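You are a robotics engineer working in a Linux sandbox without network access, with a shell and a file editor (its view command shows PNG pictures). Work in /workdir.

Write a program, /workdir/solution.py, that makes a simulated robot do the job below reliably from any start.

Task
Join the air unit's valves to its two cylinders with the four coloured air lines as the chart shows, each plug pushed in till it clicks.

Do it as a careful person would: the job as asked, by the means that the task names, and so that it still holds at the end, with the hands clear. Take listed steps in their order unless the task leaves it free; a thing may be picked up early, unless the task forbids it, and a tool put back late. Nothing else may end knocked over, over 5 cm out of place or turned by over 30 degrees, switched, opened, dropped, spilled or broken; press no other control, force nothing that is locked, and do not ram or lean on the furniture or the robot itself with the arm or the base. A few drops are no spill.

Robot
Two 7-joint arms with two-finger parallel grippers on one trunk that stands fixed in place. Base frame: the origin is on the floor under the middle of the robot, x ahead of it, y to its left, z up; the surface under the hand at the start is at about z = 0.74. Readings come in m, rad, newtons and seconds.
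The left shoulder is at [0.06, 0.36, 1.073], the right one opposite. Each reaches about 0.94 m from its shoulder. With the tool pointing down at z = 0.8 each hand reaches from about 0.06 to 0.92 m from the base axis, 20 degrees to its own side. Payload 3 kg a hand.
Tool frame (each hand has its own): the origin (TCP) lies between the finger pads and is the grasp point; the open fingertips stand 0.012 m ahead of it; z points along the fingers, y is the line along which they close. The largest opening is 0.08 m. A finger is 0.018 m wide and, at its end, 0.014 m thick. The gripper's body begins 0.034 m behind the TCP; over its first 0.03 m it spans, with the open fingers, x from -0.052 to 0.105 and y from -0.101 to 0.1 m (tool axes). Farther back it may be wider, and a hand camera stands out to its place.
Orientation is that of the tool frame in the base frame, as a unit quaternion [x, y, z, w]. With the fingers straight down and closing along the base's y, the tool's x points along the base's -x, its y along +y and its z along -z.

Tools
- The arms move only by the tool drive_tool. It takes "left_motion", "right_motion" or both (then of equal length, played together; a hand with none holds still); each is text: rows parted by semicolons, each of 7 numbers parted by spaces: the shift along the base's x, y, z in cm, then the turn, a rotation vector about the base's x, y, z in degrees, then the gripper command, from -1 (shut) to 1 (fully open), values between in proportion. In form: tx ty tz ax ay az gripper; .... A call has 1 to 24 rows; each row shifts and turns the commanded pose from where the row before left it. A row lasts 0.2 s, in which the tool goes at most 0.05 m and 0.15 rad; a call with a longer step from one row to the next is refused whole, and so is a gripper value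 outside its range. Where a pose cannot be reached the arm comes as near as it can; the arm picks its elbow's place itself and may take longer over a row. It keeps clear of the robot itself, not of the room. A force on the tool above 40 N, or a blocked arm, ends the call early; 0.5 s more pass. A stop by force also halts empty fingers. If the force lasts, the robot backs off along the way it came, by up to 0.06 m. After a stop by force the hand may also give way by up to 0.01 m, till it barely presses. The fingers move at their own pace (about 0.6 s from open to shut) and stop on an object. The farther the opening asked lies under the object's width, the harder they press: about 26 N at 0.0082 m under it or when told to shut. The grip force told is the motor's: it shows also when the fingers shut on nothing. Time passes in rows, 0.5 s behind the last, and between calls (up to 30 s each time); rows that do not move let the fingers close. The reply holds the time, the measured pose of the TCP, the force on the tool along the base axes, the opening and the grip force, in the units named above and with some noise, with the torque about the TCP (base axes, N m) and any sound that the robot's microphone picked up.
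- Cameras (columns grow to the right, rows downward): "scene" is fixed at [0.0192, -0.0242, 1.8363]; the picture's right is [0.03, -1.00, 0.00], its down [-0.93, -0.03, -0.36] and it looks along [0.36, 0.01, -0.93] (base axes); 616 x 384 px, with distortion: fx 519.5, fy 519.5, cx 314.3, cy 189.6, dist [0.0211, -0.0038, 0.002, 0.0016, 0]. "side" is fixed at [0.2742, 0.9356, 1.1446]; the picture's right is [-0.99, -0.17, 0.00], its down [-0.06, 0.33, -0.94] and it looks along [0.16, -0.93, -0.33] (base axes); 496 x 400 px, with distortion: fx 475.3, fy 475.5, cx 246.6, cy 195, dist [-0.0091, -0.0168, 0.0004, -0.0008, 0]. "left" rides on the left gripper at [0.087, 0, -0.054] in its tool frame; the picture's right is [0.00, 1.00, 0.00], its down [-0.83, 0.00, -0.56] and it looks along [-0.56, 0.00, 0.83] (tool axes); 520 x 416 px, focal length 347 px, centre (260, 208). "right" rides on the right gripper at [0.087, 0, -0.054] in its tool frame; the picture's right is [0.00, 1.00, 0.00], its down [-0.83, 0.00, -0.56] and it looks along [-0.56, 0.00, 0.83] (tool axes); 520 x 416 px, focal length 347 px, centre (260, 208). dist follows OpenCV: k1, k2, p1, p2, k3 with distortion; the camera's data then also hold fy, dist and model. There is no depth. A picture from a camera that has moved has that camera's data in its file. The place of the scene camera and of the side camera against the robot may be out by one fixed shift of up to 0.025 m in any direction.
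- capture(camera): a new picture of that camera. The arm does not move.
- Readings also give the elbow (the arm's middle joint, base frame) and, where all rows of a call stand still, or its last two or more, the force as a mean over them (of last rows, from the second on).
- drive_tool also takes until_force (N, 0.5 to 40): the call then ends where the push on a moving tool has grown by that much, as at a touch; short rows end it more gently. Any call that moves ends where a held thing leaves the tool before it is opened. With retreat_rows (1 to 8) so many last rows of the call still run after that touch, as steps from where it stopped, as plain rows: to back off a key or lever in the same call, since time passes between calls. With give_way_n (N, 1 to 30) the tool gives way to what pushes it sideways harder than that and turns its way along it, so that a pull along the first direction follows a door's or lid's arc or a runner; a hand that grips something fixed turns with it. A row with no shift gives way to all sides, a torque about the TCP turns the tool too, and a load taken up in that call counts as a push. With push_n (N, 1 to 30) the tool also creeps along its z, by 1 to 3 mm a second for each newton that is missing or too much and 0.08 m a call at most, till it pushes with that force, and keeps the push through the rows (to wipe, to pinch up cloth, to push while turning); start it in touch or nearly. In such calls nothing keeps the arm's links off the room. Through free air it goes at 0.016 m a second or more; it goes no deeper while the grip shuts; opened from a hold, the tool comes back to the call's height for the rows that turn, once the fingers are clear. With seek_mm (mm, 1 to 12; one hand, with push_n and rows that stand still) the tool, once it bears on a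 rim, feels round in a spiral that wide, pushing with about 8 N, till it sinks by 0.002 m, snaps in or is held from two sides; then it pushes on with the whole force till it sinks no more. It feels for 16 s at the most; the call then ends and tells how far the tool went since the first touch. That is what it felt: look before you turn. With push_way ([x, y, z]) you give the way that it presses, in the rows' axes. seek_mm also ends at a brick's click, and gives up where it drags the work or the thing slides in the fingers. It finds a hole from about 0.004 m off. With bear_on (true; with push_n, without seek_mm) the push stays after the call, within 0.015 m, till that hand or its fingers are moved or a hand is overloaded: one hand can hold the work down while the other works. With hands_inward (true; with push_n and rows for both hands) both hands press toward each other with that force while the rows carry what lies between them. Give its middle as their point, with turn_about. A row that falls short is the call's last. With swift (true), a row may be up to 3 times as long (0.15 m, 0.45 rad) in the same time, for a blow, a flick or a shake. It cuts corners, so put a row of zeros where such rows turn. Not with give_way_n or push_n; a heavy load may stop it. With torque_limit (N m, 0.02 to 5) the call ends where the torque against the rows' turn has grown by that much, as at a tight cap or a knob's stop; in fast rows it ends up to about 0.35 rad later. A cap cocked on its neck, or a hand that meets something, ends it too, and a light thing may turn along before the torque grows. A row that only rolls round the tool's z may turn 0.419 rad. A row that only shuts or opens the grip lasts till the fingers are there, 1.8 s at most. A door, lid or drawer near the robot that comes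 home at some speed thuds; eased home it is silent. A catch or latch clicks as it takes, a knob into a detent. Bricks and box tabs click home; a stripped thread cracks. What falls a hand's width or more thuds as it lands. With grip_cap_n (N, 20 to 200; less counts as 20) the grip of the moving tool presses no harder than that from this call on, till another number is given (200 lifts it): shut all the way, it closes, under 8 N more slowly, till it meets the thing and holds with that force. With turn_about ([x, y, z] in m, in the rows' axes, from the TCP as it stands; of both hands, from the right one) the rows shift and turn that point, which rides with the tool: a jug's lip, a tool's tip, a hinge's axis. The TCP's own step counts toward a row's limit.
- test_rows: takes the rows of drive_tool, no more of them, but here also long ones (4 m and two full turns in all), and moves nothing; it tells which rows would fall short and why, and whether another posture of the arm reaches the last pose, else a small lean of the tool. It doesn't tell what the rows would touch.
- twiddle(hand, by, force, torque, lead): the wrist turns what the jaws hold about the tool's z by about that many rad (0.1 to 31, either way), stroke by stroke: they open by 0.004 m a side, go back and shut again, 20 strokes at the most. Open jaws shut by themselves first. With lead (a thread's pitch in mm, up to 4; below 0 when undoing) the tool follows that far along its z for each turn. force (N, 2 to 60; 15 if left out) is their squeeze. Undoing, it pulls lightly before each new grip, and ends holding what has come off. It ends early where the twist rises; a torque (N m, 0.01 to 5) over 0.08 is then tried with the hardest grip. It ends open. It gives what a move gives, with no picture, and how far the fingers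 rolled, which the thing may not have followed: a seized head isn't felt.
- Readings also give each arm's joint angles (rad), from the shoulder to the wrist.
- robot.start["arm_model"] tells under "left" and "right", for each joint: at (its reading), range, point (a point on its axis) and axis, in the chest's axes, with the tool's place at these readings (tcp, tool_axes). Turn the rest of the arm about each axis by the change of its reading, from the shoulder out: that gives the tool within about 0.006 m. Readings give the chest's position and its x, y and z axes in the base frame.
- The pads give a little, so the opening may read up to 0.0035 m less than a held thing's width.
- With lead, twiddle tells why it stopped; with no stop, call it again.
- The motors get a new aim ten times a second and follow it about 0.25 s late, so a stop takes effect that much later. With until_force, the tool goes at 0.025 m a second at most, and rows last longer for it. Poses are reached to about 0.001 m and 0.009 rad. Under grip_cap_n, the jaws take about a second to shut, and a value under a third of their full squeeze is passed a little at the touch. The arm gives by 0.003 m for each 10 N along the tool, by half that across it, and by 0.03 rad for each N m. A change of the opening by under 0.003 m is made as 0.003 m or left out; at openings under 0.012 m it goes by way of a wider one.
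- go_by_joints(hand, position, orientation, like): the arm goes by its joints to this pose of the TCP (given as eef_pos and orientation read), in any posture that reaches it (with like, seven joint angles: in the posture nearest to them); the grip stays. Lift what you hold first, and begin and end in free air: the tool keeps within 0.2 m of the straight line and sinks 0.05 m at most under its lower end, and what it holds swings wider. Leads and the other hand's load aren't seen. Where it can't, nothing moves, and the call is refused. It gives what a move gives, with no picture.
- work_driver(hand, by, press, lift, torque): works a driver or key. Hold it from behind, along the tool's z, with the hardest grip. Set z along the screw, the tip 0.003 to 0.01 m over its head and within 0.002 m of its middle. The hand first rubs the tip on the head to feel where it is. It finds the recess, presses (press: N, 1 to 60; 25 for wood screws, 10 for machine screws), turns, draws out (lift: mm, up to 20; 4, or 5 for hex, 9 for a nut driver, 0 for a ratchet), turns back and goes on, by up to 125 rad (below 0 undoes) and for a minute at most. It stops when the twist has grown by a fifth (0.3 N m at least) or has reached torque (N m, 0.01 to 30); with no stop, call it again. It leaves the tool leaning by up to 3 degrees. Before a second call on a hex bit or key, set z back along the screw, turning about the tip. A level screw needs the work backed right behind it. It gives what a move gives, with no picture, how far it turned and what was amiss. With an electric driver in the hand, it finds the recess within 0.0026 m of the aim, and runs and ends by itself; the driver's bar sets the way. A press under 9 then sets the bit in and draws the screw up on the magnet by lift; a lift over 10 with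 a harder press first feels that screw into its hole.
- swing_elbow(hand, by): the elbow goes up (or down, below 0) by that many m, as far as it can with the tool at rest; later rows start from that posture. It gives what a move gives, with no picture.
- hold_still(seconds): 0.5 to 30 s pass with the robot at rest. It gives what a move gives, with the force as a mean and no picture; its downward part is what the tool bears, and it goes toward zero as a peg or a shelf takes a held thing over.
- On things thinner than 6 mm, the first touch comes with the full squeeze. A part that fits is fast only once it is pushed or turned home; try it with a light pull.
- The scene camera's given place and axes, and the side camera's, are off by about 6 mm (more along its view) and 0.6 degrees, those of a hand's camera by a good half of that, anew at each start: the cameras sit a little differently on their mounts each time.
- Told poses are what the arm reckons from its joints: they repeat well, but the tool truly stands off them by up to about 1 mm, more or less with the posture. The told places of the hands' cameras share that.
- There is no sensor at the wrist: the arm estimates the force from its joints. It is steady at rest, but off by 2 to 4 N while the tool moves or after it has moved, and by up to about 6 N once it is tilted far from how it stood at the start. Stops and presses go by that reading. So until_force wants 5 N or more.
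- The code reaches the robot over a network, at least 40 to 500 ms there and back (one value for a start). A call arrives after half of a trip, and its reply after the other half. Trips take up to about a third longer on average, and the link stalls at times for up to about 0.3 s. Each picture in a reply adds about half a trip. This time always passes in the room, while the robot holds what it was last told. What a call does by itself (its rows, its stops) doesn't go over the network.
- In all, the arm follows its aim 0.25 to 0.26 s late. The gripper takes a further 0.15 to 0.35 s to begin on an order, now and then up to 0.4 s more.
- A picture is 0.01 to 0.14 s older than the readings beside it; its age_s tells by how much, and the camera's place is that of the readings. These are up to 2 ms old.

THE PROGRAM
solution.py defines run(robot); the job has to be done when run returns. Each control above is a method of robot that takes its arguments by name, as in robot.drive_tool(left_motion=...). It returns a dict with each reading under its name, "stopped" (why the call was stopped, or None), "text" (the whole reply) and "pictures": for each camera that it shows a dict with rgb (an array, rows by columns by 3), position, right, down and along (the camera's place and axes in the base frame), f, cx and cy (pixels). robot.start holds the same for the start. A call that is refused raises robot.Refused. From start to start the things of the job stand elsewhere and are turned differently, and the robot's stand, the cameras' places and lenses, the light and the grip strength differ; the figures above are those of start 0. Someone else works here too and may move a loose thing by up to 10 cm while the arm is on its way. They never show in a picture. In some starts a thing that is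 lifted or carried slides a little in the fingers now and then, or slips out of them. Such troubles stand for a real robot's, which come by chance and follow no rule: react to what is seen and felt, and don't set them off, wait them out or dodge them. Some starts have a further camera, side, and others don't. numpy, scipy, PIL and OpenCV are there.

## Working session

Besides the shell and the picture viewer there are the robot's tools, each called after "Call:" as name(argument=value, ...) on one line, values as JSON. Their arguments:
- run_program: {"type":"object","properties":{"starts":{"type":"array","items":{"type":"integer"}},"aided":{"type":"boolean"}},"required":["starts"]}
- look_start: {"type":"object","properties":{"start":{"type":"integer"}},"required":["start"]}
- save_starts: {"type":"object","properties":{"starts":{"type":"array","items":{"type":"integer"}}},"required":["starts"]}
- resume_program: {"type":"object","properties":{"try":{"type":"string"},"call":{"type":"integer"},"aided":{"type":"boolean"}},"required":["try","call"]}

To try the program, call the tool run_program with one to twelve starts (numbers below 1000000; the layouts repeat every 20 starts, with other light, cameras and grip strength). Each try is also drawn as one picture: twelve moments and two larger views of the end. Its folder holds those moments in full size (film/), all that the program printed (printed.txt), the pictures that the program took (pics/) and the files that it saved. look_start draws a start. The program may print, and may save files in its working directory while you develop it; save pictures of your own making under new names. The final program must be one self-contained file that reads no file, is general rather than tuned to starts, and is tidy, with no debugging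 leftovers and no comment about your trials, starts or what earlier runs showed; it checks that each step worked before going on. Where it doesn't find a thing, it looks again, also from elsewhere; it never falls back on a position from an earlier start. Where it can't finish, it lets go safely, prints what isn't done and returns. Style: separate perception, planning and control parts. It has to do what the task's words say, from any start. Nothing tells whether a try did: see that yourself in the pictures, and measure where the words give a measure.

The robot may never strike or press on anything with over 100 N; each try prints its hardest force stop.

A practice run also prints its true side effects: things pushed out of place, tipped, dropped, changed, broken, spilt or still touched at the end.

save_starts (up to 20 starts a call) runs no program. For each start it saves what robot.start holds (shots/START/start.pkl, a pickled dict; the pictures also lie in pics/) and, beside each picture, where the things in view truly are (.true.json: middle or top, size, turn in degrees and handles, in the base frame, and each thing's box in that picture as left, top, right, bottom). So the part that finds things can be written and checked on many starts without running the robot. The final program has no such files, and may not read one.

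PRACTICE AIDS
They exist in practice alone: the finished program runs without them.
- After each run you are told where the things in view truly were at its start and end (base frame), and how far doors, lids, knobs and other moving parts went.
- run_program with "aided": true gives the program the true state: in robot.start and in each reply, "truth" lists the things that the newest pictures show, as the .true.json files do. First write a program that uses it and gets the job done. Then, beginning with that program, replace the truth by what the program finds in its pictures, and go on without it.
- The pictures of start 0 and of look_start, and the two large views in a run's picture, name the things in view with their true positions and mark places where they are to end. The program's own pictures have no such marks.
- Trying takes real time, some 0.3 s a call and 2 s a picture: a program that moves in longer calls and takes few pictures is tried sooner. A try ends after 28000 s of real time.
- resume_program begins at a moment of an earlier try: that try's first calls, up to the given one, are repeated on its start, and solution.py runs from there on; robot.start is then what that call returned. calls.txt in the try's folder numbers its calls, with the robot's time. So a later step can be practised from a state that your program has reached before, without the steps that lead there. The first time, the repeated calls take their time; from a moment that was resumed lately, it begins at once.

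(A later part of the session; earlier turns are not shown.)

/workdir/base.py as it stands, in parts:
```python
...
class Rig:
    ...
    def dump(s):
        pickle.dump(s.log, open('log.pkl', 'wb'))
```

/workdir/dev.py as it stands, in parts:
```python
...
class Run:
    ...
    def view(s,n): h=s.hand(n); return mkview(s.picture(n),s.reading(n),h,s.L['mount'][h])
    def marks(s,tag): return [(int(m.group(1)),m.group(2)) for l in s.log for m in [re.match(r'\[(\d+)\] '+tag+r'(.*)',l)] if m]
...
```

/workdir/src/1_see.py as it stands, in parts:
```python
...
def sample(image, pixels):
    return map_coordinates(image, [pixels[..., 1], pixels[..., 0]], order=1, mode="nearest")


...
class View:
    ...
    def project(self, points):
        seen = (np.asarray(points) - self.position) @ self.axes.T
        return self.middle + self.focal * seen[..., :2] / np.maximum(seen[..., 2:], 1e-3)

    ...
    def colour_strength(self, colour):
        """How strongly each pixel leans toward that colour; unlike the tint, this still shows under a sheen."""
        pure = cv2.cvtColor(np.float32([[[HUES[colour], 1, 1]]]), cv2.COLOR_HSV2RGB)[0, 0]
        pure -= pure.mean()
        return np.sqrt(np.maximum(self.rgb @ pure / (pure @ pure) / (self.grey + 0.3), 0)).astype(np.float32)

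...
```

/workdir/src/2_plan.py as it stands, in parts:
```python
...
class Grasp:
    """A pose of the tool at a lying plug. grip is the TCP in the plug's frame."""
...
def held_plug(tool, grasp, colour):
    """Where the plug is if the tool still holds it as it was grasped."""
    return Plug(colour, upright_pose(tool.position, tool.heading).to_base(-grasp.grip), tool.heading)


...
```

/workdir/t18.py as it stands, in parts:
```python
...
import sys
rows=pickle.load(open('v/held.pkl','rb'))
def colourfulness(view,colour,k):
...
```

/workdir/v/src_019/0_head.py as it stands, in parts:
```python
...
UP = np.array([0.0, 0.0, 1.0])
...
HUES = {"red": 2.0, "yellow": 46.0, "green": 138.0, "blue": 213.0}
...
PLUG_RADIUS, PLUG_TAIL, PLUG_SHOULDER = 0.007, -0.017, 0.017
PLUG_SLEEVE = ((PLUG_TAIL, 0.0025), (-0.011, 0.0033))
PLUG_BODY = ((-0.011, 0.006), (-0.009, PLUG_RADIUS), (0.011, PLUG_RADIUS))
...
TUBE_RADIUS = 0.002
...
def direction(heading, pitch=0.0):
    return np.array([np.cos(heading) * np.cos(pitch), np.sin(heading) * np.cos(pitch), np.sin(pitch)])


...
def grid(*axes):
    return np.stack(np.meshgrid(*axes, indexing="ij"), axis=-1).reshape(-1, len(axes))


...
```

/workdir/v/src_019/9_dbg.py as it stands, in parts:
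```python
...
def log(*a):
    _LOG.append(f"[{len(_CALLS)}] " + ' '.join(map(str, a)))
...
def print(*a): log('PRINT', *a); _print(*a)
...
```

View /workdir/v/m.png

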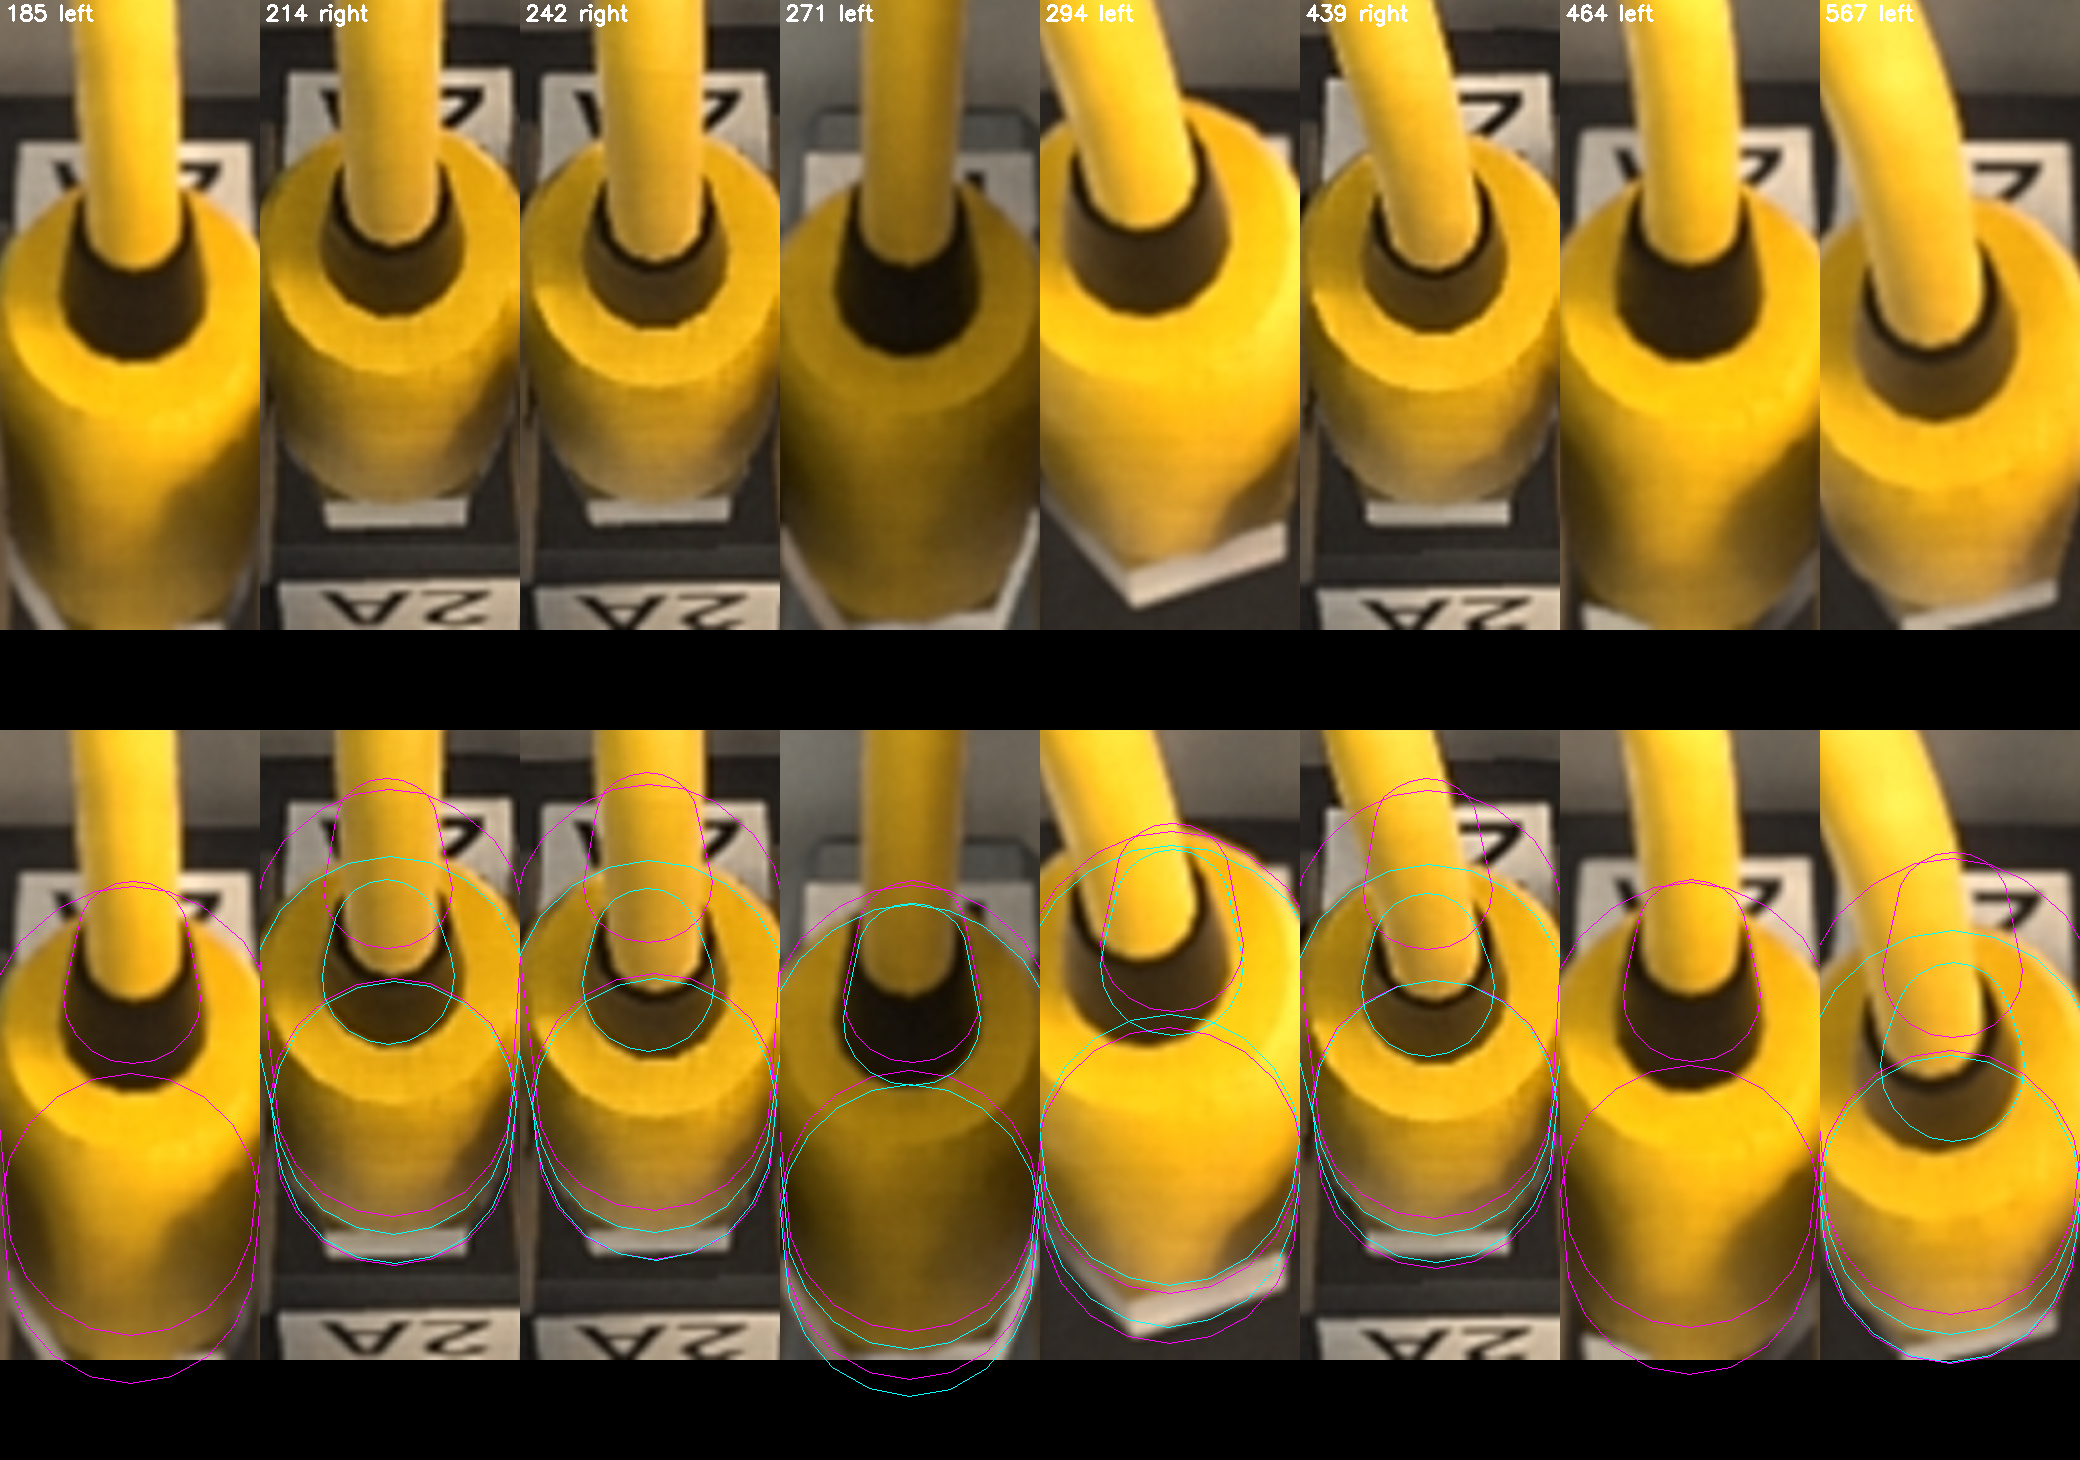

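```bash
cd /workdir && python3 - <<'E'
import pickle,numpy as np
for d in ('021_start203','021_start211','019_start101'):
    C=pickle.load(open(f'runs/{d}/log.pkl','rb'))['calls']
    print('==',d); m=0
    for k,(n,a,o) in enumerate(C):
        if 'push_n' in a and m<3:
            m+=1
            h='left' if 'left_motion' in a else 'right'
            p0=np.array(C[k-1][2][h+'_eef_pos'])
            for j in range(k-1,k+4):
                n2,a2,o2=C[j]
                if n2=='capture': continue
                print(j+1,{x:y for x,y in a2.items() if 'motion' not in x and x!='push_way'},((np.array(o2[h+'_eef_pos'])-p0)*1000).round(1),np.round(o2[h+'_contact_force'],1),round(o2[h+'_opening'],4),round(o2['time'],1))
            print()
E
```

```text
== 021_start203
27 {'until_force': 7} [0. 0. 0.] [ 2.4  0.  -1. ] 0.0126 55.2
28 {'push_n': 22} [7.2 0.4 0.1] [-22.1  -4.8   4.7] 0.0126 57.8
29 {} [7.2 0.3 0.1] [-1.  -0.5 -0.8] 0.0236 60.0
30 {'until_force': 8} [14.9  0.  39.5] [-0.8 -0.6  0.1] 0.0236 62.5
31 {} [15.6 -0.2 39.5] [-0.5  1.   1.1] 0.08 64.7

49 {'until_force': 7} [0. 0. 0.] [0.7 0.5 0.5] 0.0126 107.5
50 {'push_n': 22} [ 7.4  0.  -0.8] [-21.3  -0.5   6.3] 0.0126 109.9
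51 {} [ 7.3  0.  -0.8] [-0.3 -0.2  0.4] 0.0236 112.1
52 {'until_force': 8} [15.2 -1.1 40.7] [-1.1  0.2  0.6] 0.0236 114.8
53 {} [15.1 -1.  41. ] [-0.6  0.3  0.5] 0.0796 117.1

75 {'until_force': 7} [0. 0. 0.] [ 3.5 -0.1 -0.1] 0.0126 177.6
76 {'push_n': 22} [ 7.6 -0.3  0. ] [-21.    5.8   7.6] 0.0126 180.1
77 {} [ 7.6 -0.3  0.1] [0.1 1.4 1.5] 0.0236 182.2
78 {'until_force': 8} [16.1  0.4 40. ] [ 1.9  2.  -0.3] 0.0236 185.0
79 {} [16.1  0.2 40.1] [ 1.9  2.1 -0.2] 0.08 187.2

== 021_start211
27 {'until_force': 7} [0. 0. 0.] [ 2.  -1.5 -2.9] 0.0126 51.0
28 {'push_n': 22} [6.8 0.1 0.1] [-21.6  -5.1   5.3] 0.0126 53.4
29 {} [6.8 0.1 0.1] [-2.4 -0.3  0.2] 0.0236 55.7
30 {'until_force': 8} [14.2  0.1 40.7] [-1.2 -1.1 -2.7] 0.0236 58.2
31 {} [14.3  0.1 40.7] [-1.2 -1.3 -2.6] 0.08 60.2

49 {'until_force': 7} [0. 0. 0.] [ 1.8 -0.9 -3.4] 0.0128 100.7
50 {'push_n': 22} [ 7.4 -0.1  0.3] [-21.6  -3.2   3. ] 0.0128 103.0
51 {} [ 7.4 -0.1  0.3] [-2.5 -0.2 -0.8] 0.0238 105.2
52 {'until_force': 8} [15.   0.9 41.2] [ 0.1 -1.9 -1.8] 0.0238 107.7
53 {} [14.9  0.8 41.2] [-1.1 -0.9 -1.6] 0.0799 109.8

75 {'until_force': 7} [0. 0. 0.] [-0.4  0.4 -1.8] 0.0126 166.6
76 {'push_n': 22} [5.7 0.1 0.2] [-20.1  -5.3   3.3] 0.0126 168.9
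77 {} [5.7 0.1 0.2] [-2.  -0.9 -1.2] 0.0236 171.0
78 {'until_force': 8} [13.7  0.8 40.6] [-0.1 -1.3 -1.7] 0.0236 173.5
79 {} [13.4  0.7 40.9] [-0.4 -1.  -0.7] 0.08 175.8

== 019_start101
27 {'until_force': 7} [0. 0. 0.] [0.3 0.1 0.1] 0.0125 52.5
28 {'push_n': 22, 'seek_mm': 5} [ 8.  -0.4  1.4] [-2.6 -0.4  0.6] 0.0125 63.2
29 {} [ 8.  -0.4  1.4] [-1.6 -0.1  0.1] 0.0235 65.1
30 {'until_force': 8} [ 8.5 -0.7 40.3] [-1.4 -0.4 -0.9] 0.0235 67.5
31 {} [ 8.5 -0.6 40.2] [-1.5 -0.3 -1. ] 0.0799 69.6

49 {'until_force': 7} [0. 0. 0.] [-2.1  0.  -1.1] 0.0126 111.8
50 {'push_n': 22, 'seek_mm': 5} [10.6 -0.1  0.8] [-4.9  0.3 -0.7] 0.0126 115.9
51 {} [10.6 -0.1  0.8] [-3.1  0.1 -1.2] 0.0237 117.7
52 {'until_force': 8} [10.9  0.3 39.9] [-0.9 -0.4 -2.2] 0.0237 120.1
53 {} [11.   0.3 39.9] [-1.  -0.5 -2.1] 0.0797 122.3

77 {'until_force': 7} [0. 0. 0.] [-1.6  0.5 -0.7] 0.0126 183.3
78 {'push_n': 22, 'seek_mm': 5} [11.1  0.1 -0.1] [-2.7  1.2 -0.8] 0.0127 186.9
79 {} [11.1  0.2 -0.1] [-2.4  1.1  0.6] 0.0237 188.5
80 {'until_force': 8} [11.3  0.4 40.7] [-2.3  0.8 -0.7] 0.0237 191.1
81 {} [11.3  0.4 40.5] [-2.4  0.7 -0.6] 0.0797 193.1
```

```bash
cd /workdir && python3 - <<'E'
import pickle,numpy as np,glob
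C=pickle.load(open(f'runs/021_start203/log.pkl','rb'))['calls']
print(C[27][2].keys()); print(C[27][2]['text']); print(C[28][1]); print(C[29][1])
out=[]
for d in sorted(glob.glob('runs/021_*')):
    C=pickle.load(open(f'{d}/log.pkl','rb'))['calls']
    for k,(n,a,o) in enumerate(C[:-3]):
        if 'push_n' in a and 'snap' in o['text'] and 'push_n' not in C[k+1][1]:
            h='left' if 'left_motion' in a else 'right'
            e=(np.array(C[k+2][2][h+'_eef_pos'])-np.array(o[h+'_eef_pos']))*1000
            out.append((a['push_n'],'seek_mm' in a,*e.round(1)[:2],round(o[h+'_contact_force'][0],1)))
print(sorted(out))
E
```

```text
dict_keys(['stopped', 'text', 'time', 'left_eef_pos', 'left_orientation', 'left_contact_force', 'left_mean force', 'left_wrist_torque', 'left_opening', 'left_finger_force', 'left_joint angles', 'left_elbow', 'right_eef_pos', 'right_orientation', 'right_contact_force', 'right_mean force', 'right_wrist_torque', 'right_opening', 'right_finger_force', 'right_joint angles', 'right_elbow', "right joints allow a turn about the tool's z of", 'chest position', 'chest axes', 'heard'])
time: 57.8
left_eef_pos: [0.422, 0.5594, 1.1095]
left_orientation: [-0.004, 1.0, 0.001, -0.002]
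left_contact_force: [1.4, 1.1, 0.9]
left_mean force: [1.43, 0.92, 0.95]
left_wrist_torque: [0.03, 0.12, 0.13]
left_opening: 0.08
left_finger_force: 0.0
left_joint angles: [-0.047, -0.476, -0.403, 2.414, -0.201, 1.182, -0.326]
left_elbow: [-0.0191, 0.3889, 1.3889]
right_eef_pos: [0.5234, -0.0169, 0.7898]
right_orientation: [-0.002, 0.998, -0.003, 0.055]
right_contact_force: [-22.1, -4.8, 4.7]
right_mean force: [-16.07, -2.81, 3.24]
right_wrist_torque: [0.06, -0.19, -0.02]
right_opening: 0.0126
right_finger_force: 33.7
right_joint angles: [0.483, 0.552, 0.136, 2.145, -0.372, 0.387, 0.932]
right_elbow: [0.263, -0.2411, 1.2991]
right joints allow a turn about the tool's z of: [2.094, -5.061]
chest position: [-0.0006, -0.0003, 1.0729]
chest axes: [[1.0, 0.0, 0.0006], [0.0, 1.0, 0.0001], [-0.0006, -0.0001, 1.0]]
heard: snap
{'right_motion': '0.0000 0.0000 0.0000 0.0000 0.0000 0.0000 -0.4000; 0.0000 0.0000 0.0000 0.0000 0.0000 0.0000 -0.4000; 0.0000 0.0000 0.0000 0.0000 0.0000 0.0000 -0.4000'}
{'right_motion': '0.0000 0.0000 0.4975 0.0000 0.0000 0.0000 -0.4000; 0.0000 0.0000 0.4975 0.0000 0.0000 0.0000 -0.4000; 0.0000 0.0000 0.4975 0.0000 0.0000 0.0000 -0.4000; 0.0000 0.0000 0.4975 0.0000 0.0000 0.0000 -0.4000; 0.0000 0.0000 0.4975 0.0000 0.0000 0.0000 -0.4000; 0.0000 0.0000 0.4975 0.0000 0.0000 0.0000 -0.4000; 0.0000 0.0000 0.4975 0.0000 0.0000 0.0000 -0.4000; 0.0000 0.0000 0.4975 0.0000 0.0000 0.0000 -0.4000', 'until_force': 8}
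[(22, False, np.float64(2.8), np.float64(-0.8), -11.3), (22, False, np.float64(5.4), np.float64(-0.4), -18.6), (22, False, np.float64(5.5), np.float64(-0.9), -21.5), (22, False, np.float64(5.6), np.float64(0.4), -19.6), (22, False, np.float64(6.3), np.float64(-0.5), -21.3), (22, False, np.float64(6.5), np.float64(-0.1), -21.1), (22, False, np.float64(6.8), np.float64(-1.8), -21.8), (22, False, np.float64(6.8), np.float64(-0.2), -22.8), (22, False, np.float64(6.8), np.float64(-0.1), -21.9), (22, False, np.float64(6.8), np.float64(0.0), -21.8), (22, False, np.float64(7.0), np.float64(-0.7), -19.3), (22, False, np.float64(7.0), np.float64(0.0), -23.0), (22, False, np.float64(7.1), np.float64(-0.5), -20.7), (22, False, np.float64(7.1), np.float64(0.0), -23.9), (22, False, np.float64(7.2), np.float64(-1.1), -21.7), (22, False, np.float64(7.2), np.float64(-0.4), -21.7), (22, False, np.float64(7.3), np.float64(0.1), -22.9), (22, False, np.float64(7.3), np.float64(0.8), -20.8), (22, False, np.float64(7.4), np.float64(-1.2), -23.1), (22, False, np.float64(7.4), np.float64(-1.1), -23.5), (22, False, np.float64(7.4), np.float64(-0.5), -23.2), (22, False, np.float64(7.4), np.float64(0.0), -21.6), (22, False, np.float64(7.5), np.float64(-0.4), -22.3), (22, False, np.float64(7.5), np.float64(-0.1), -22.5), (22, False, np.float64(7.5), np.float64(0.0), -23.6), (22, False, np.float64(7.5), np.float64(0.3), -19.6), (22, False, np.float64(7.5), np.float64(0.4), -20.5), (22, False, np.float64(7.5), np.float64(0.9), -21.4), (22, False, np.float64(7.6), np.float64(-0.4), -22.6), (22, False, np.float64(7.6), np.float64(-0.1), -22.7), (22, False, np.float64(7.6), np.float64(-0.1), -22.4), (22, False, np.float64(7.6), np.float64(1.0), -21.6), (22, False, np.float64(7.7), np.float64(-0.9), -22.9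), (22, False, np.float64(7.7), np.float64(-0.8), -21.5), (22, False, np.float64(7.7), np.float64(-0.5), -22.4), (22, False, np.float64(7.7), np.float64(-0.4), -22.1), (22, False, np.float64(7.7), np.float64(0.0), -22.4), (22, False, np.float64(7.7), np.float64(0.0), -19.9), (22, False, np.float64(7.8), np.float64(-1.1), -21.3), (22, False, np.float64(7.8), np.float64(-0.1), -20.3), (22, False, np.float64(7.8), np.float64(0.4), -24.3), (22, False, np.float64(7.8), np.float64(0.5), -21.0), (22, False, np.float64(7.8), np.float64(0.6), -22.2), (22, False, np.float64(7.9), np.float64(-0.5), -22.7), (22, False, np.float64(7.9), np.float64(-0.5), -22.6), (22, False, np.float64(7.9), np.float64(0.3), -21.7), (22, False, np.float64(7.9), np.float64(0.5), -21.0), (22, False, np.float64(8.0), np.float64(-1.0), -24.5), (22, False, np.float64(8.0), np.float64(-0.6), -22.8), (22, False, np.float64(8.0), np.float64(-0.3), -23.9), (22, False, np.float64(8.0), np.float64(-0.3), -23.1), (22, False, np.float64(8.0), np.float64(0.7), -20.1), (22, False, np.float64(8.1), np.float64(-0.2), -22.7), (22, False, np.float64(8.1), np.float64(1.3), -22.5), (22, False, np.float64(8.2), np.float64(-1.6), -20.7), (22, False, np.float64(8.2), np.float64(-0.8), -21.6), (22, False, np.float64(8.3), np.float64(-0.1), -23.1), (22, False, np.float64(8.3), np.float64(0.2), -21.7), (22, False, np.float64(8.3), np.float64(0.3), -21.7), (22, False, np.float64(8.3), np.float64(0.5), -21.4), (22, False, np.float64(8.4), np.float64(-1.0), -23.0), (22, False, np.float64(8.4), np.float64(-0.6), -21.9), (22, False, np.float64(8.4), np.float64(-0.2), -22.9), (22, False, np.float64(8.5), np.float64(-0.9), -22.2), (22, False, np.float64(8.5), np.float64(-0.4), -21.0), (22, False, np.float64(8.5), np.float64(-0.2), -23.6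), (22, False, np.float64(8.5), np.float64(0.7), -21.0), (22, False, np.float64(8.6), np.float64(-0.4), -24.0), (22, False, np.float64(8.6), np.float64(0.3), -22.9), (22, False, np.float64(8.7), np.float64(-0.5), -19.8), (22, False, np.float64(8.7), np.float64(-0.4), -23.1), (22, False, np.float64(8.7), np.float64(-0.2), -22.4), (22, False, np.float64(8.7), np.float64(0.0), -21.4), (22, False, np.float64(8.9), np.float64(-1.0), -21.9), (22, False, np.float64(8.9), np.float64(0.3), -21.9), (22, False, np.float64(9.0), np.float64(-0.8), -22.6), (22, False, np.float64(9.0), np.float64(-0.7), -22.5), (22, False, np.float64(9.0), np.float64(-0.5), -23.1), (22, False, np.float64(9.1), np.float64(-0.1), -21.6), (22, False, np.float64(9.5), np.float64(0.2), -20.6), (22, False, np.float64(9.5), np.float64(0.3), -22.7), (22, False, np.float64(9.6), np.float64(-1.1), -22.4), (22, False, np.float64(9.6), np.float64(-0.3), -22.3), (22, False, np.float64(9.9), np.float64(-0.2), -22.1), (22, False, np.float64(10.0), np.float64(-0.3), -21.7), (22, False, np.float64(10.2), np.float64(-1.1), -22.3), (22, False, np.float64(10.3), np.float64(-0.1), -21.2), (22, False, np.float64(10.4), np.float64(-0.7), -22.8), (22, False, np.float64(10.5), np.float64(-0.2), -23.2), (22, False, np.float64(10.6), np.float64(-0.4), -23.7), (22, False, np.float64(10.7), np.float64(0.4), -23.3), (22, True, np.float64(-0.3), np.float64(0.2), -0.8), (22, True, np.float64(0.4), np.float64(-0.6), 0.7), (22, True, np.float64(0.5), np.float64(0.1), -1.8), (22, True, np.float64(0.6), np.float64(0.1), -2.7), (30, True, np.float64(0.0), np.float64(0.3), -3.0)]
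```

```bash
cd /workdir && cat > t26.py <<'E'
import sys; sys.path.insert(0,'/workdir')
from dev import *
def fit(view,expected,use):
    forward, side = direction(expected.heading), direction(expected.heading + np.pi / 2)
    across = np.cross(side, expected.centre - view.position)
    shifts, pitches = grid(np.arange(-0.007, 0.0071, 0.0001), np.radians(np.arange(-20, 32, 0.5))).T
    centres = expected.centre + np.outer(shifts, across / np.linalg.norm(across))
    axes = np.outer(np.cos(pitches), forward) + np.outer(np.sin(pitches), UP)
    strength = cv2.blur(view.colour_strength(expected.colour), (5, 1))
    steps = [];rows_=[]
    for along, radius, sign in ((PLUG_TAIL, TUBE_RADIUS, -1), (*PLUG_SLEEVE[-1], 1), (*PLUG_BODY[-1], -1)):
        pixels = view.project(centres + along * axes + radius * np.cross(axes, side)); rows_.append(pixels[:,1])
        steps.append(sum(sign * weight * (sample(strength, pixels + [0, rows]) - sample(strength, pixels - [0, rows]))
                         for rows, weight in ((1.0, 1.0), (2.5, 0.3))))
    steps = np.maximum(steps, 0)
    b = np.sqrt(steps[:use]).sum(0).argmax()
    return shifts[b]*1000,np.degrees(pitches[b]),steps[:,b],rows_[2][b]
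out=[]
for d in sorted(glob.glob('runs/019_*')+glob.glob('runs/021_*')):
    R=Run(d)
    for n,_ in R.marks('held'):
        v=R.view(n); m=max((k,t) for k,t in R.marks('grasp') if k<n)[1].split()
        colour=m[0]; skew=np.radians(float(m[m.index('skew')+1])); lean=np.radians(float(m[m.index('lean')+1]))
        ft=0.012*np.cos(lean)+0.009*abs(np.sin(lean)); grip=np.array([0.012*skew**2-0.002,0,ft+0.0022-PLUG_RADIUS])
        e=held_plug(v.tool,Grasp(None,lean,grip,0,0),colour)
        a=fit(v,e,3); b=fit(v,e,2)
        out.append((d[5:],n,colour,a[0],a[1],b[0],b[1],*a[2],a[3]))
pickle.dump(out,open('v/held.pkl','wb'))
A=np.array([o[3:] for o in out]); col=np.array([o[2] for o in out])
for c in HUES:
    s=A[col==c]; print(c,len(s),'dshift',np.percentile(s[:,2]-s[:,0],[5,50,95]).round(1),'dpitch',np.percentile(s[:,3]-s[:,1],[5,50,95]).round(1),'steps5%',np.percentile(s[:,4:7],5,axis=0).round(2),'med',np.median(s[:,4:7],axis=0).round(2),'pitch',np.percentile(s[:,1],[5,25,50,75,95]))
print(np.percentile(A[:,7],[0,5,50,90,95,99,100]).round())
for o in out:
    if abs(o[4])>6 or min(o[7:10])<0.15: print(o[:3],np.round(o[3:],2))
E
python3 t26.py
```

```text
red 53 dshift [1.  1.7 2.1] dpitch [-8.7 -7.  -4.3] steps5% [0.3  0.3  0.36] med [0.37 0.36 0.47] pitch [-2.7 -1.  -0.5  0.5  3.9]
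yellow 59 dshift [-0.3  1.3  2.2] dpitch [-9.5 -5.5  1. ] steps5% [0.19 0.23 0.32] med [0.35 0.38 0.42] pitch [-9.55 -1.75 -0.5   0.25  3.1 ]
green 52 dshift [0.5 1.5 2.2] dpitch [-9.  -6.  -2.5] steps5% [0.25 0.26 0.37] med [0.31 0.35 0.47] pitch [-2.    -1.    -0.5    0.5    2.725]
blue 56 dshift [1.1 1.6 2.3] dpitch [-10.   -6.5  -4. ] steps5% [0.26 0.25 0.51] med [0.33 0.35 0.64] pitch [-1.5   -1.     0.     1.     3.375]
[353. 366. 383. 400. 405. 413. 414.]
('019_start100', 100, 'blue') [ 1.5000e+00  7.0000e+00  4.4000e+00 -4.5000e+00  4.5000e-01  1.7000e-01
  6.2000e-01  3.7378e+02]
('019_start108', 199, 'yellow') [  0.7   12.5    0.5   13.5    0.43   0.55   0.52 408.84]
('019_start117', 184, 'red') [-3.7000e+00  6.5000e+00 -1.5000e+00 -3.0000e+00  3.6000e-01  3.7000e-01
  4.6000e-01  3.8016e+02]
('021_start205', 185, 'yellow') [ 1.1000e+00 -9.0000e+00  8.0000e-01 -8.0000e+00  4.0000e-01  3.7000e-01
  3.0000e-02  4.0047e+02]
('021_start205', 214, 'yellow') [-2.4000e+00 -1.0000e+01 -1.6000e+00 -1.3000e+01  2.0000e-01  1.8000e-01
  4.0000e-01  3.9076e+02]
('021_start205', 242, 'yellow') [-2.8000e+00 -1.1000e+01 -1.8000e+00 -1.6000e+01  1.8000e-01  2.6000e-01
  4.0000e-01  3.9048e+02]
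('021_start205', 439, 'yellow') [-2.6000e+00 -1.1500e+01 -2.5000e+00 -1.2000e+01  1.4000e-01  2.3000e-01
  3.6000e-01  3.9109e+02]
('021_start205', 464, 'yellow') [ 4.0000e-01 -6.0000e+00  4.0000e-01 -6.0000e+00  3.8000e-01  3.7000e-01
  4.0000e-02  4.0386e+02]
('021_start205', 567, 'yellow') [-2.4000e+00 -9.5000e+00 -1.5000e+00 -1.3500e+01  1.9000e-01  1.9000e-01
  3.9000e-01  4.1083e+02]
('021_start207', 199, 'yellow') [ -3.5    9.5   -2.1    2.5    0.39   0.5    0.48 383.42]
('021_start212', 205, 'yellow') [-1.1000e+00 -6.5000e+00 -4.0000e-01 -9.5000e+00  3.0000e-01  4.2000e-01
  4.3000e-01  3.6404e+02]
('021_start216', 25, 'green') [ 9.0000e-01  1.1000e+01  3.7000e+00 -2.0000e+00  2.3000e-01  4.0000e-01
  4.8000e-01  4.0612e+02]
('021_start217', 95, 'blue') [1.3000e+00 1.0000e+01 3.4000e+00 5.0000e-01 3.6000e-01 3.4000e-01
 5.2000e-01 4.0157e+02]
```

```bash
cd /workdir && cat > t27.py <<'E'
import sys; sys.path.insert(0,'/workdir')
from dev import *
D=[]
for d in sorted(glob.glob('runs/019_*')+glob.glob('runs/021_*')):
    R=Run(d)
    for n,_ in R.marks('held'):
        v=R.view(n); m=max((k,t) for k,t in R.marks('grasp') if k<n)[1].split()
        colour=m[0]; skew=np.radians(float(m[m.index('skew')+1])); lean=np.radians(float(m[m.index('lean')+1]))
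        ft=0.012*np.cos(lean)+0.009*abs(np.sin(lean)); grip=np.array([0.012*skew**2-0.002,0,ft+0.0022-PLUG_RADIUS])
        e=held_plug(v.tool,Grasp(None,lean,grip,0,0),colour)
        D.append((d[5:],n,v,e,cv2.blur(v.colour_strength(colour),(5,1))))
def fit(view,expected,strength,E,blind,prior):
    forward, side = direction(expected.heading), direction(expected.heading + np.pi / 2)
    across = np.cross(side, expected.centre - view.position)
    shifts, pitches = grid(np.arange(-0.007, 0.0071, 0.0001), np.radians(np.arange(-20, 32, 0.5))).T
    centres = expected.centre + np.outer(shifts, across / np.linalg.norm(across))
    axes = np.outer(np.cos(pitches), forward) + np.outer(np.sin(pitches), UP)
    steps = []
    for along, radius, sign in E:
        pixels = view.project(centres + along * axes + radius * np.cross(axes, side))
        st=sum(sign * weight * (sample(strength, pixels + [0, rows]) - sample(strength, pixels - [0, rows])) for rows, weight in ((1.0, 1.0), (2.5, 0.3)))
        steps.append(st)
    if blind: steps[2]=steps[2]*0+0.11
    steps = np.maximum(steps, 0)
    b = (np.sqrt(steps).sum(0)-prior*pitches**2).argmax()
    return shifts[b]*1000,np.degrees(pitches[b])
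base=np.array([fit(v,e,s,((PLUG_TAIL, TUBE_RADIUS, -1), (*PLUG_SLEEVE[-1], 1), (*PLUG_BODY[-1], -1)),0,0) for _,_,v,e,s in D])
print('base',np.percentile(base,[10,50,90],axis=0).round(1).T)
for al in (-0.017,-0.0166,-0.0163,-0.016):
  for prior in (0,0.5,1.0):
    E=((al, TUBE_RADIUS, -1), (*PLUG_SLEEVE[-1], 1), (*PLUG_BODY[-1], -1))
    a=np.array([fit(v,e,s,E,0,prior) for _,_,v,e,s in D]); b=np.array([fit(v,e,s,E,1,prior) for _,_,v,e,s in D])
    big=np.abs(base[:,1])>6
    print(al,prior,'3e-base',np.percentile(a-base,[5,50,95],axis=0).round(1).T.tolist(),'2e-3e',np.percentile(b-a,[5,50,95],axis=0).round(1).T.tolist(), 'big',np.abs(b-a)[big].mean(0).round(1))
E
python3 t27.py
```

```text
base [[-1.5 -0.4  0.6]
 [-2.  -0.5  2. ]]
-0.017 0 3e-base [[0.0, 0.0, 0.0], [0.0, 0.0, 0.0]] 2e-3e [[0.5, 1.5, 2.2], [-9.5, -6.5, -2.5]] big [1.2 5.2]
-0.017 0.5 3e-base [[0.0, 0.0, 0.0], [0.0, 0.0, 0.0]] 2e-3e [[0.5, 1.5, 2.2], [-9.0, -6.0, -2.0]] big [1.2 5.3]
-0.017 1.0 3e-base [[0.0, 0.0, 0.0], [0.0, 0.0, 0.0]] 2e-3e [[0.4, 1.4, 2.1], [-9.0, -6.0, -1.5]] big [1.2 5.2]
-0.0166 0 3e-base [[0.0, 0.0, 0.1], [0.0, 0.5, 0.5]] 2e-3e [[-0.1, 1.0, 1.8], [-7.5, -4.5, 0.5]] big [0.9 4.2]
-0.0166 0.5 3e-base [[0.0, 0.0, 0.1], [0.0, 0.5, 0.5]] 2e-3e [[-0.1, 1.0, 1.8], [-7.5, -4.0, 0.0]] big [0.9 3.8]
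-0.0166 1.0 3e-base [[0.0, 0.0, 0.1], [0.0, 0.5, 0.5]] 2e-3e [[-0.1, 0.9, 1.7], [-7.0, -4.0, 0.5]] big [0.9 4. ]
-0.0163 0 3e-base [[0.0, 0.1, 0.1], [0.0, 0.5, 1.0]] 2e-3e [[-0.6, 0.6, 1.4], [-6.5, -3.0, 2.5]] big [0.8 3.8]
-0.0163 0.5 3e-base [[0.0, 0.1, 0.1], [0.0, 0.5, 1.0]] 2e-3e [[-0.4, 0.6, 1.4], [-6.0, -2.5, 2.0]] big [0.8 3.4]
-0.0163 1.0 3e-base [[0.0, 0.1, 0.1], [0.0, 0.5, 1.0]] 2e-3e [[-0.4, 0.6, 1.3], [-6.0, -2.5, 2.0]] big [0.8 3.4]
-0.016 0 3e-base [[0.0, 0.1, 0.2], [0.5, 1.0, 1.5]] 2e-3e [[-1.2, 0.1, 0.9], [-4.5, -0.5, 5.5]] big [0.8 3.8]
-0.016 0.5 3e-base [[0.0, 0.1, 0.2], [0.5, 1.0, 1.5]] 2e-3e [[-1.0, 0.1, 0.9], [-3.5, -0.5, 4.0]] big [0.5 2.4]
-0.016 1.0 3e-base [[0.0, 0.1, 0.2], [0.5, 1.0, 1.5]] 2e-3e [[-0.9, 0.1, 0.8], [-3.5, -0.5, 4.0]] big [0.6 2.8]
```

```bash
cd /workdir && python3 - <<'E'
import pickle,numpy as np,glob
C=pickle.load(open(f'runs/021_start205/log.pkl','rb'))['calls']
for n0 in (360,375,420,500,531):
    for k in range(n0-2,n0+2):
        n,a,o=C[k]; h='left' if 'left_motion' in a else 'right'
        print(k+1,h,len(a[h+'_motion'].split(';')),a[h+'_motion'].split(';')[0],{x:y for x,y in a.items() if 'motion' not in x},np.round(o[h+'_eef_pos'],4),o[h+'_contact_force'],o[h+'_opening'],(o['stopped'] or '')[:90],o['time'])
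    print()
E
grep -h "down " runs/019_*/log.txt runs/021_*/log.txt | grep True | head -30; grep -h "] unit" runs/019_*/log.txt runs/021_*/log.txt | cut -c1-100
```

```text
359 right 5 0.0014 0.0023 -0.4199 -0.0216 -0.0078 -0.0491 -0.5000 {'until_force': 8} [ 3.176e-01 -3.000e-04  7.550e-01] [-0.4, -1.0, 2.1] 0.02  802.0
360 right 4 0.0093 -0.0071 -0.1149 -0.0270 -0.0097 0.0293 -0.5000 {'until_force': 6} [ 3.184e-01 -3.000e-04  7.523e-01] [-0.6, -0.1, 1.8] 0.02 stopped in row 4 (right hand): the force on the tool passed its limit at 40 N (the reading 803.3
361 right 3 0.0000 0.0000 0.0000 0.0000 0.0000 0.0000 -1.0000 {} [ 3.184e-01 -2.000e-04  7.522e-01] [-0.4, 0.3, 2.0] 0.0033  805.0
362 right 20 -0.2032 0.0841 0.4020 -0.0108 -0.0040 1.1617 -1.0000 {'until_force': 7} [0.2779 0.0163 0.7605] [-1.1, -0.7, 0.8] 0.0033  809.7

374 right 5 0.0005 -0.0067 -0.4179 -0.0285 0.0154 0.0560 -0.5000 {'until_force': 8} [0.3051 0.0253 0.7549] [-0.6, 0.1, 1.1] 0.0196  840.7
375 right 4 -0.0068 0.0016 -0.1124 -0.0083 0.0274 -0.0754 -0.5000 {'until_force': 6} [0.3044 0.0249 0.7523] [-1.0, -0.1, 1.5] 0.0196 stopped in row 4 (right hand): the force on the tool changed by as much as was asked; the  842.5
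376 right 3 0.0000 0.0000 0.0000 0.0000 0.0000 0.0000 -1.0000 {} [0.3045 0.0249 0.7523] [-0.5, -0.1, 1.1] 0.0033  844.3
377 right 18 -0.1226 0.1305 0.4456 0.0231 -0.0330 -0.8113 -1.0000 {'until_force': 7} [0.2955 0.0369 0.7927] [3.2, -1.4, -0.1] 0.0033 stopped in row 11 (right hand): the force on the tool changed by as much as was asked; the 847.2

419 right 5 -0.0010 0.0032 -0.4159 -0.0265 0.0675 -0.0495 -0.5000 {'until_force': 8} [0.2878 0.0558 0.7544] [-1.7, -0.4, 0.2] 0.02  951.2
420 right 3 0.0084 0.0020 -0.1332 0.0781 -0.0345 0.1327 -0.5000 {'until_force': 6} [0.2878 0.0558 0.7522] [-1.0, -0.3, 0.0] 0.02 stopped in row 3 (right hand): the force on the tool passed its limit at 40 N (the reading 952.6
421 right 3 0.0000 0.0000 0.0000 0.0000 0.0000 0.0000 -1.0000 {} [0.2878 0.0558 0.7523] [-0.9, -0.3, -0.1] 0.0033  954.3
422 right 17 -0.1763 0.0204 0.4501 0.0179 -0.0020 -1.9916 -1.0000 {'until_force': 7} [0.2605 0.059  0.7601] [-1.7, -1.2, 2.5] 0.0033  958.4

499 right 5 0.0071 0.0141 -0.4159 -0.0209 -0.0694 -0.0025 -0.5000 {'until_force': 8} [0.2782 0.0442 0.754 ] [-1.0, 0.0, 1.5] 0.0196  1136.8
500 right 3 -0.0116 -0.0031 -0.1198 0.0350 0.1156 0.0491 -0.5000 {'until_force': 6} [0.2779 0.0441 0.7521] [-1.5, -1.2, 4.2] 0.0192  1138.0
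501 right 3 0.0000 0.0000 0.0000 0.0000 0.0000 0.0000 -1.0000 {} [0.2776 0.0439 0.7526] [-2.0, 0.6, -0.9] 0.0033 stopped in row 1 (right hand): the force on the tool passed its limit at 40 N (the reading 1139.0
502 right 17 -0.1083 0.1004 0.4467 0.0056 -0.0356 -2.0473 -1.0000 {'until_force': 7} [0.2617 0.0592 0.7605] [-0.2, -1.2, 1.0] 0.0033  1143.1

530 right 5 0.0089 -0.0019 -0.4219 -0.0195 -0.0474 0.0739 -0.5000 {'until_force': 8} [0.2696 0.0368 0.7547] [-1.2, -1.4, 1.7] 0.02  1217.4
531 right 4 -0.0139 -0.0024 -0.1074 -0.0567 0.0646 -0.0693 -0.5000 {'until_force': 6} [0.2695 0.0372 0.7524] [-1.3, -0.8, 1.1] 0.02 stopped in row 4 (right hand): the force on the tool changed by as much as was asked; the  1219.1
532 right 3 0.0000 0.0000 0.0000 0.0000 0.0000 0.0000 -1.0000 {} [0.2695 0.0372 0.7524] [-1.3, -1.0, 1.0] 0.0033  1220.8
533 right 17 -0.1307 0.0467 0.4489 0.0456 0.0052 -2.1340 -1.0000 {'until_force': 7} [0.2498 0.0441 0.7607] [-0.4, -0.6, 2.1] 0.0033  1224.8

[139] down True [ 0.8 -0.6  9.8]
[152] down True [0.1 0.1 2.3]
[252] down True [0.5 0.1 2.2]
[267] down True [-0.4  0.3  3.5]
[319] down True [-0.3  0.3  1.8]
[360] down True [0.4 0.3 1.9]
[375] down True [-0.4 -0.5  1.9]
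[390] down True [-0.5 -0.6  2. ]
[405] down True [0.1 0.3 1.9]
[420] down True [-0.3 -0.1  1.8]
[485] down True [0.1 0.2 2.1]
[515] down True [-0.6 -0.8  2.1]
[531] down True [0.5 0.5 2. ]
[548] down True [ 0.1 -0.7  1.9]
[169] down True [ 0.2 -0.7  0.4]
[239] down True [0.3 0.3 0.8]
[8] unit [ 0.4427 -0.0106  0.74  ] -> [ 0.4414 -0.0105  0.7411] -0.02 [0, 1, 2, 3, 4, 5, 6, 7]
[8] unit [ 0.4923 -0.0095  0.74  ] -> [ 0.4924 -0.0101  0.7396] 0.01 [0, 1, 2, 3, 4, 5, 6, 7]
[8] unit [ 0.4439 -0.1097  0.74  ] -> [ 0.4425 -0.1105  0.7395] 0.16 [0, 1, 2, 3, 4, 5, 6, 7]
[8] unit [0.5961 0.0396 0.736 ] -> [0.5926 0.0396 0.7393] -0.14 [0, 1, 2, 3, 4, 5, 6, 7]
[8] unit [0.5911 0.0887 0.74  ] -> [0.5925 0.0895 0.739 ] -0.4 [0, 1, 2, 3, 4, 5, 6, 7]
[8] unit [0.4925 0.0391 0.74  ] -> [0.4925 0.0396 0.7399] 0.18 [0, 1, 2, 3, 4, 5, 6, 7]
[8] unit [0.5398 0.039  0.74  ] -> [0.5409 0.0391 0.74  ] -0.06 [0, 1, 2, 3, 4, 5, 6, 7]
[8] unit [ 0.4949 -0.1112  0.736 ] -> [ 0.4922 -0.111   0.7394] 0.12 [0, 1, 2, 3, 4, 5, 6, 7]
[8] unit [0.491  0.0864 0.744 ] -> [0.492  0.0902 0.74  ] -0.05 [0, 1, 2, 3, 4, 5, 6, 7]
[8] unit [ 0.5438 -0.06    0.736 ] -> [ 0.5425 -0.0601  0.7394] 0.0 [0, 1, 2, 3, 4, 5, 6, 7]
[8] unit [ 0.4446 -0.0611  0.74  ] -> [ 0.4423 -0.0607  0.7402] 0.2 [0, 1, 2, 3, 4, 5, 6, 7]
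[8] unit [ 0.4927 -0.1096  0.74  ] -> [ 0.493  -0.11    0.7392] -0.04 [0, 1, 2, 3, 4, 5, 6, 7]
[8] unit [0.5476 0.0395 0.736 ] -> [0.5433 0.0396 0.7396] 0.14 [0, 1, 2, 3, 4, 5, 6, 7]
[8] unit [0.5427 0.0374 0.74  ] -> [0.5423 0.0393 0.7401] 0.24 [0, 1, 2, 3, 4, 5, 6, 7]
[8] unit [0.4474 0.09   0.736 ] -> [0.4433 0.0894 0.7384] -0.48 [0, 1, 2, 3, 4, 5, 6, 7]
[8] unit [0.5956 0.0877 0.732 ] -> [0.5929 0.0884 0.7381] -0.08 [0, 1, 2, 3, 4, 5, 6, 7]
[8] unit [ 0.4959 -0.0609  0.736 ] -> [ 0.4934 -0.0604  0.7393] -0.32 [0, 1, 2, 3, 4, 5, 6, 7]
[8] unit [ 0.5929 -0.0093  0.736 ] -> [ 0.5921 -0.0097  0.7391] 0.04 [0, 1, 2, 3, 4, 5, 6, 7]
[8] unit [0.5432 0.0394 0.74  ] -> [0.5432 0.0395 0.7395] 0.3 [0, 1, 2, 3, 4, 5, 6, 7]
[8] unit [ 0.4434 -0.0588  0.74  ] -> [ 0.4425 -0.0604  0.7398] 0.37 [0, 1, 2, 3, 4, 5, 6, 7]
[8] unit [0.4445 0.0899 0.74  ] -> [0.4429 0.0893 0.7396] -0.07 [0, 1, 2, 3, 4, 5, 6, 7]
[8] unit [ 0.4466 -0.1104  0.736 ] -> [ 0.4435 -0.11    0.7396] 0.0 [0, 1, 2, 3, 4, 5, 6, 7]
[8] unit [0.491  0.0917 0.744 ] -> [0.492  0.0902 0.7409] 0.15 [0, 1, 2, 3, 4, 5, 6, 7]
[8] unit [ 0.542  -0.0616  0.74  ] -> [ 0.5423 -0.0611  0.7395] -0.15 [0, 1, 2, 3, 4, 5, 6, 7]
```

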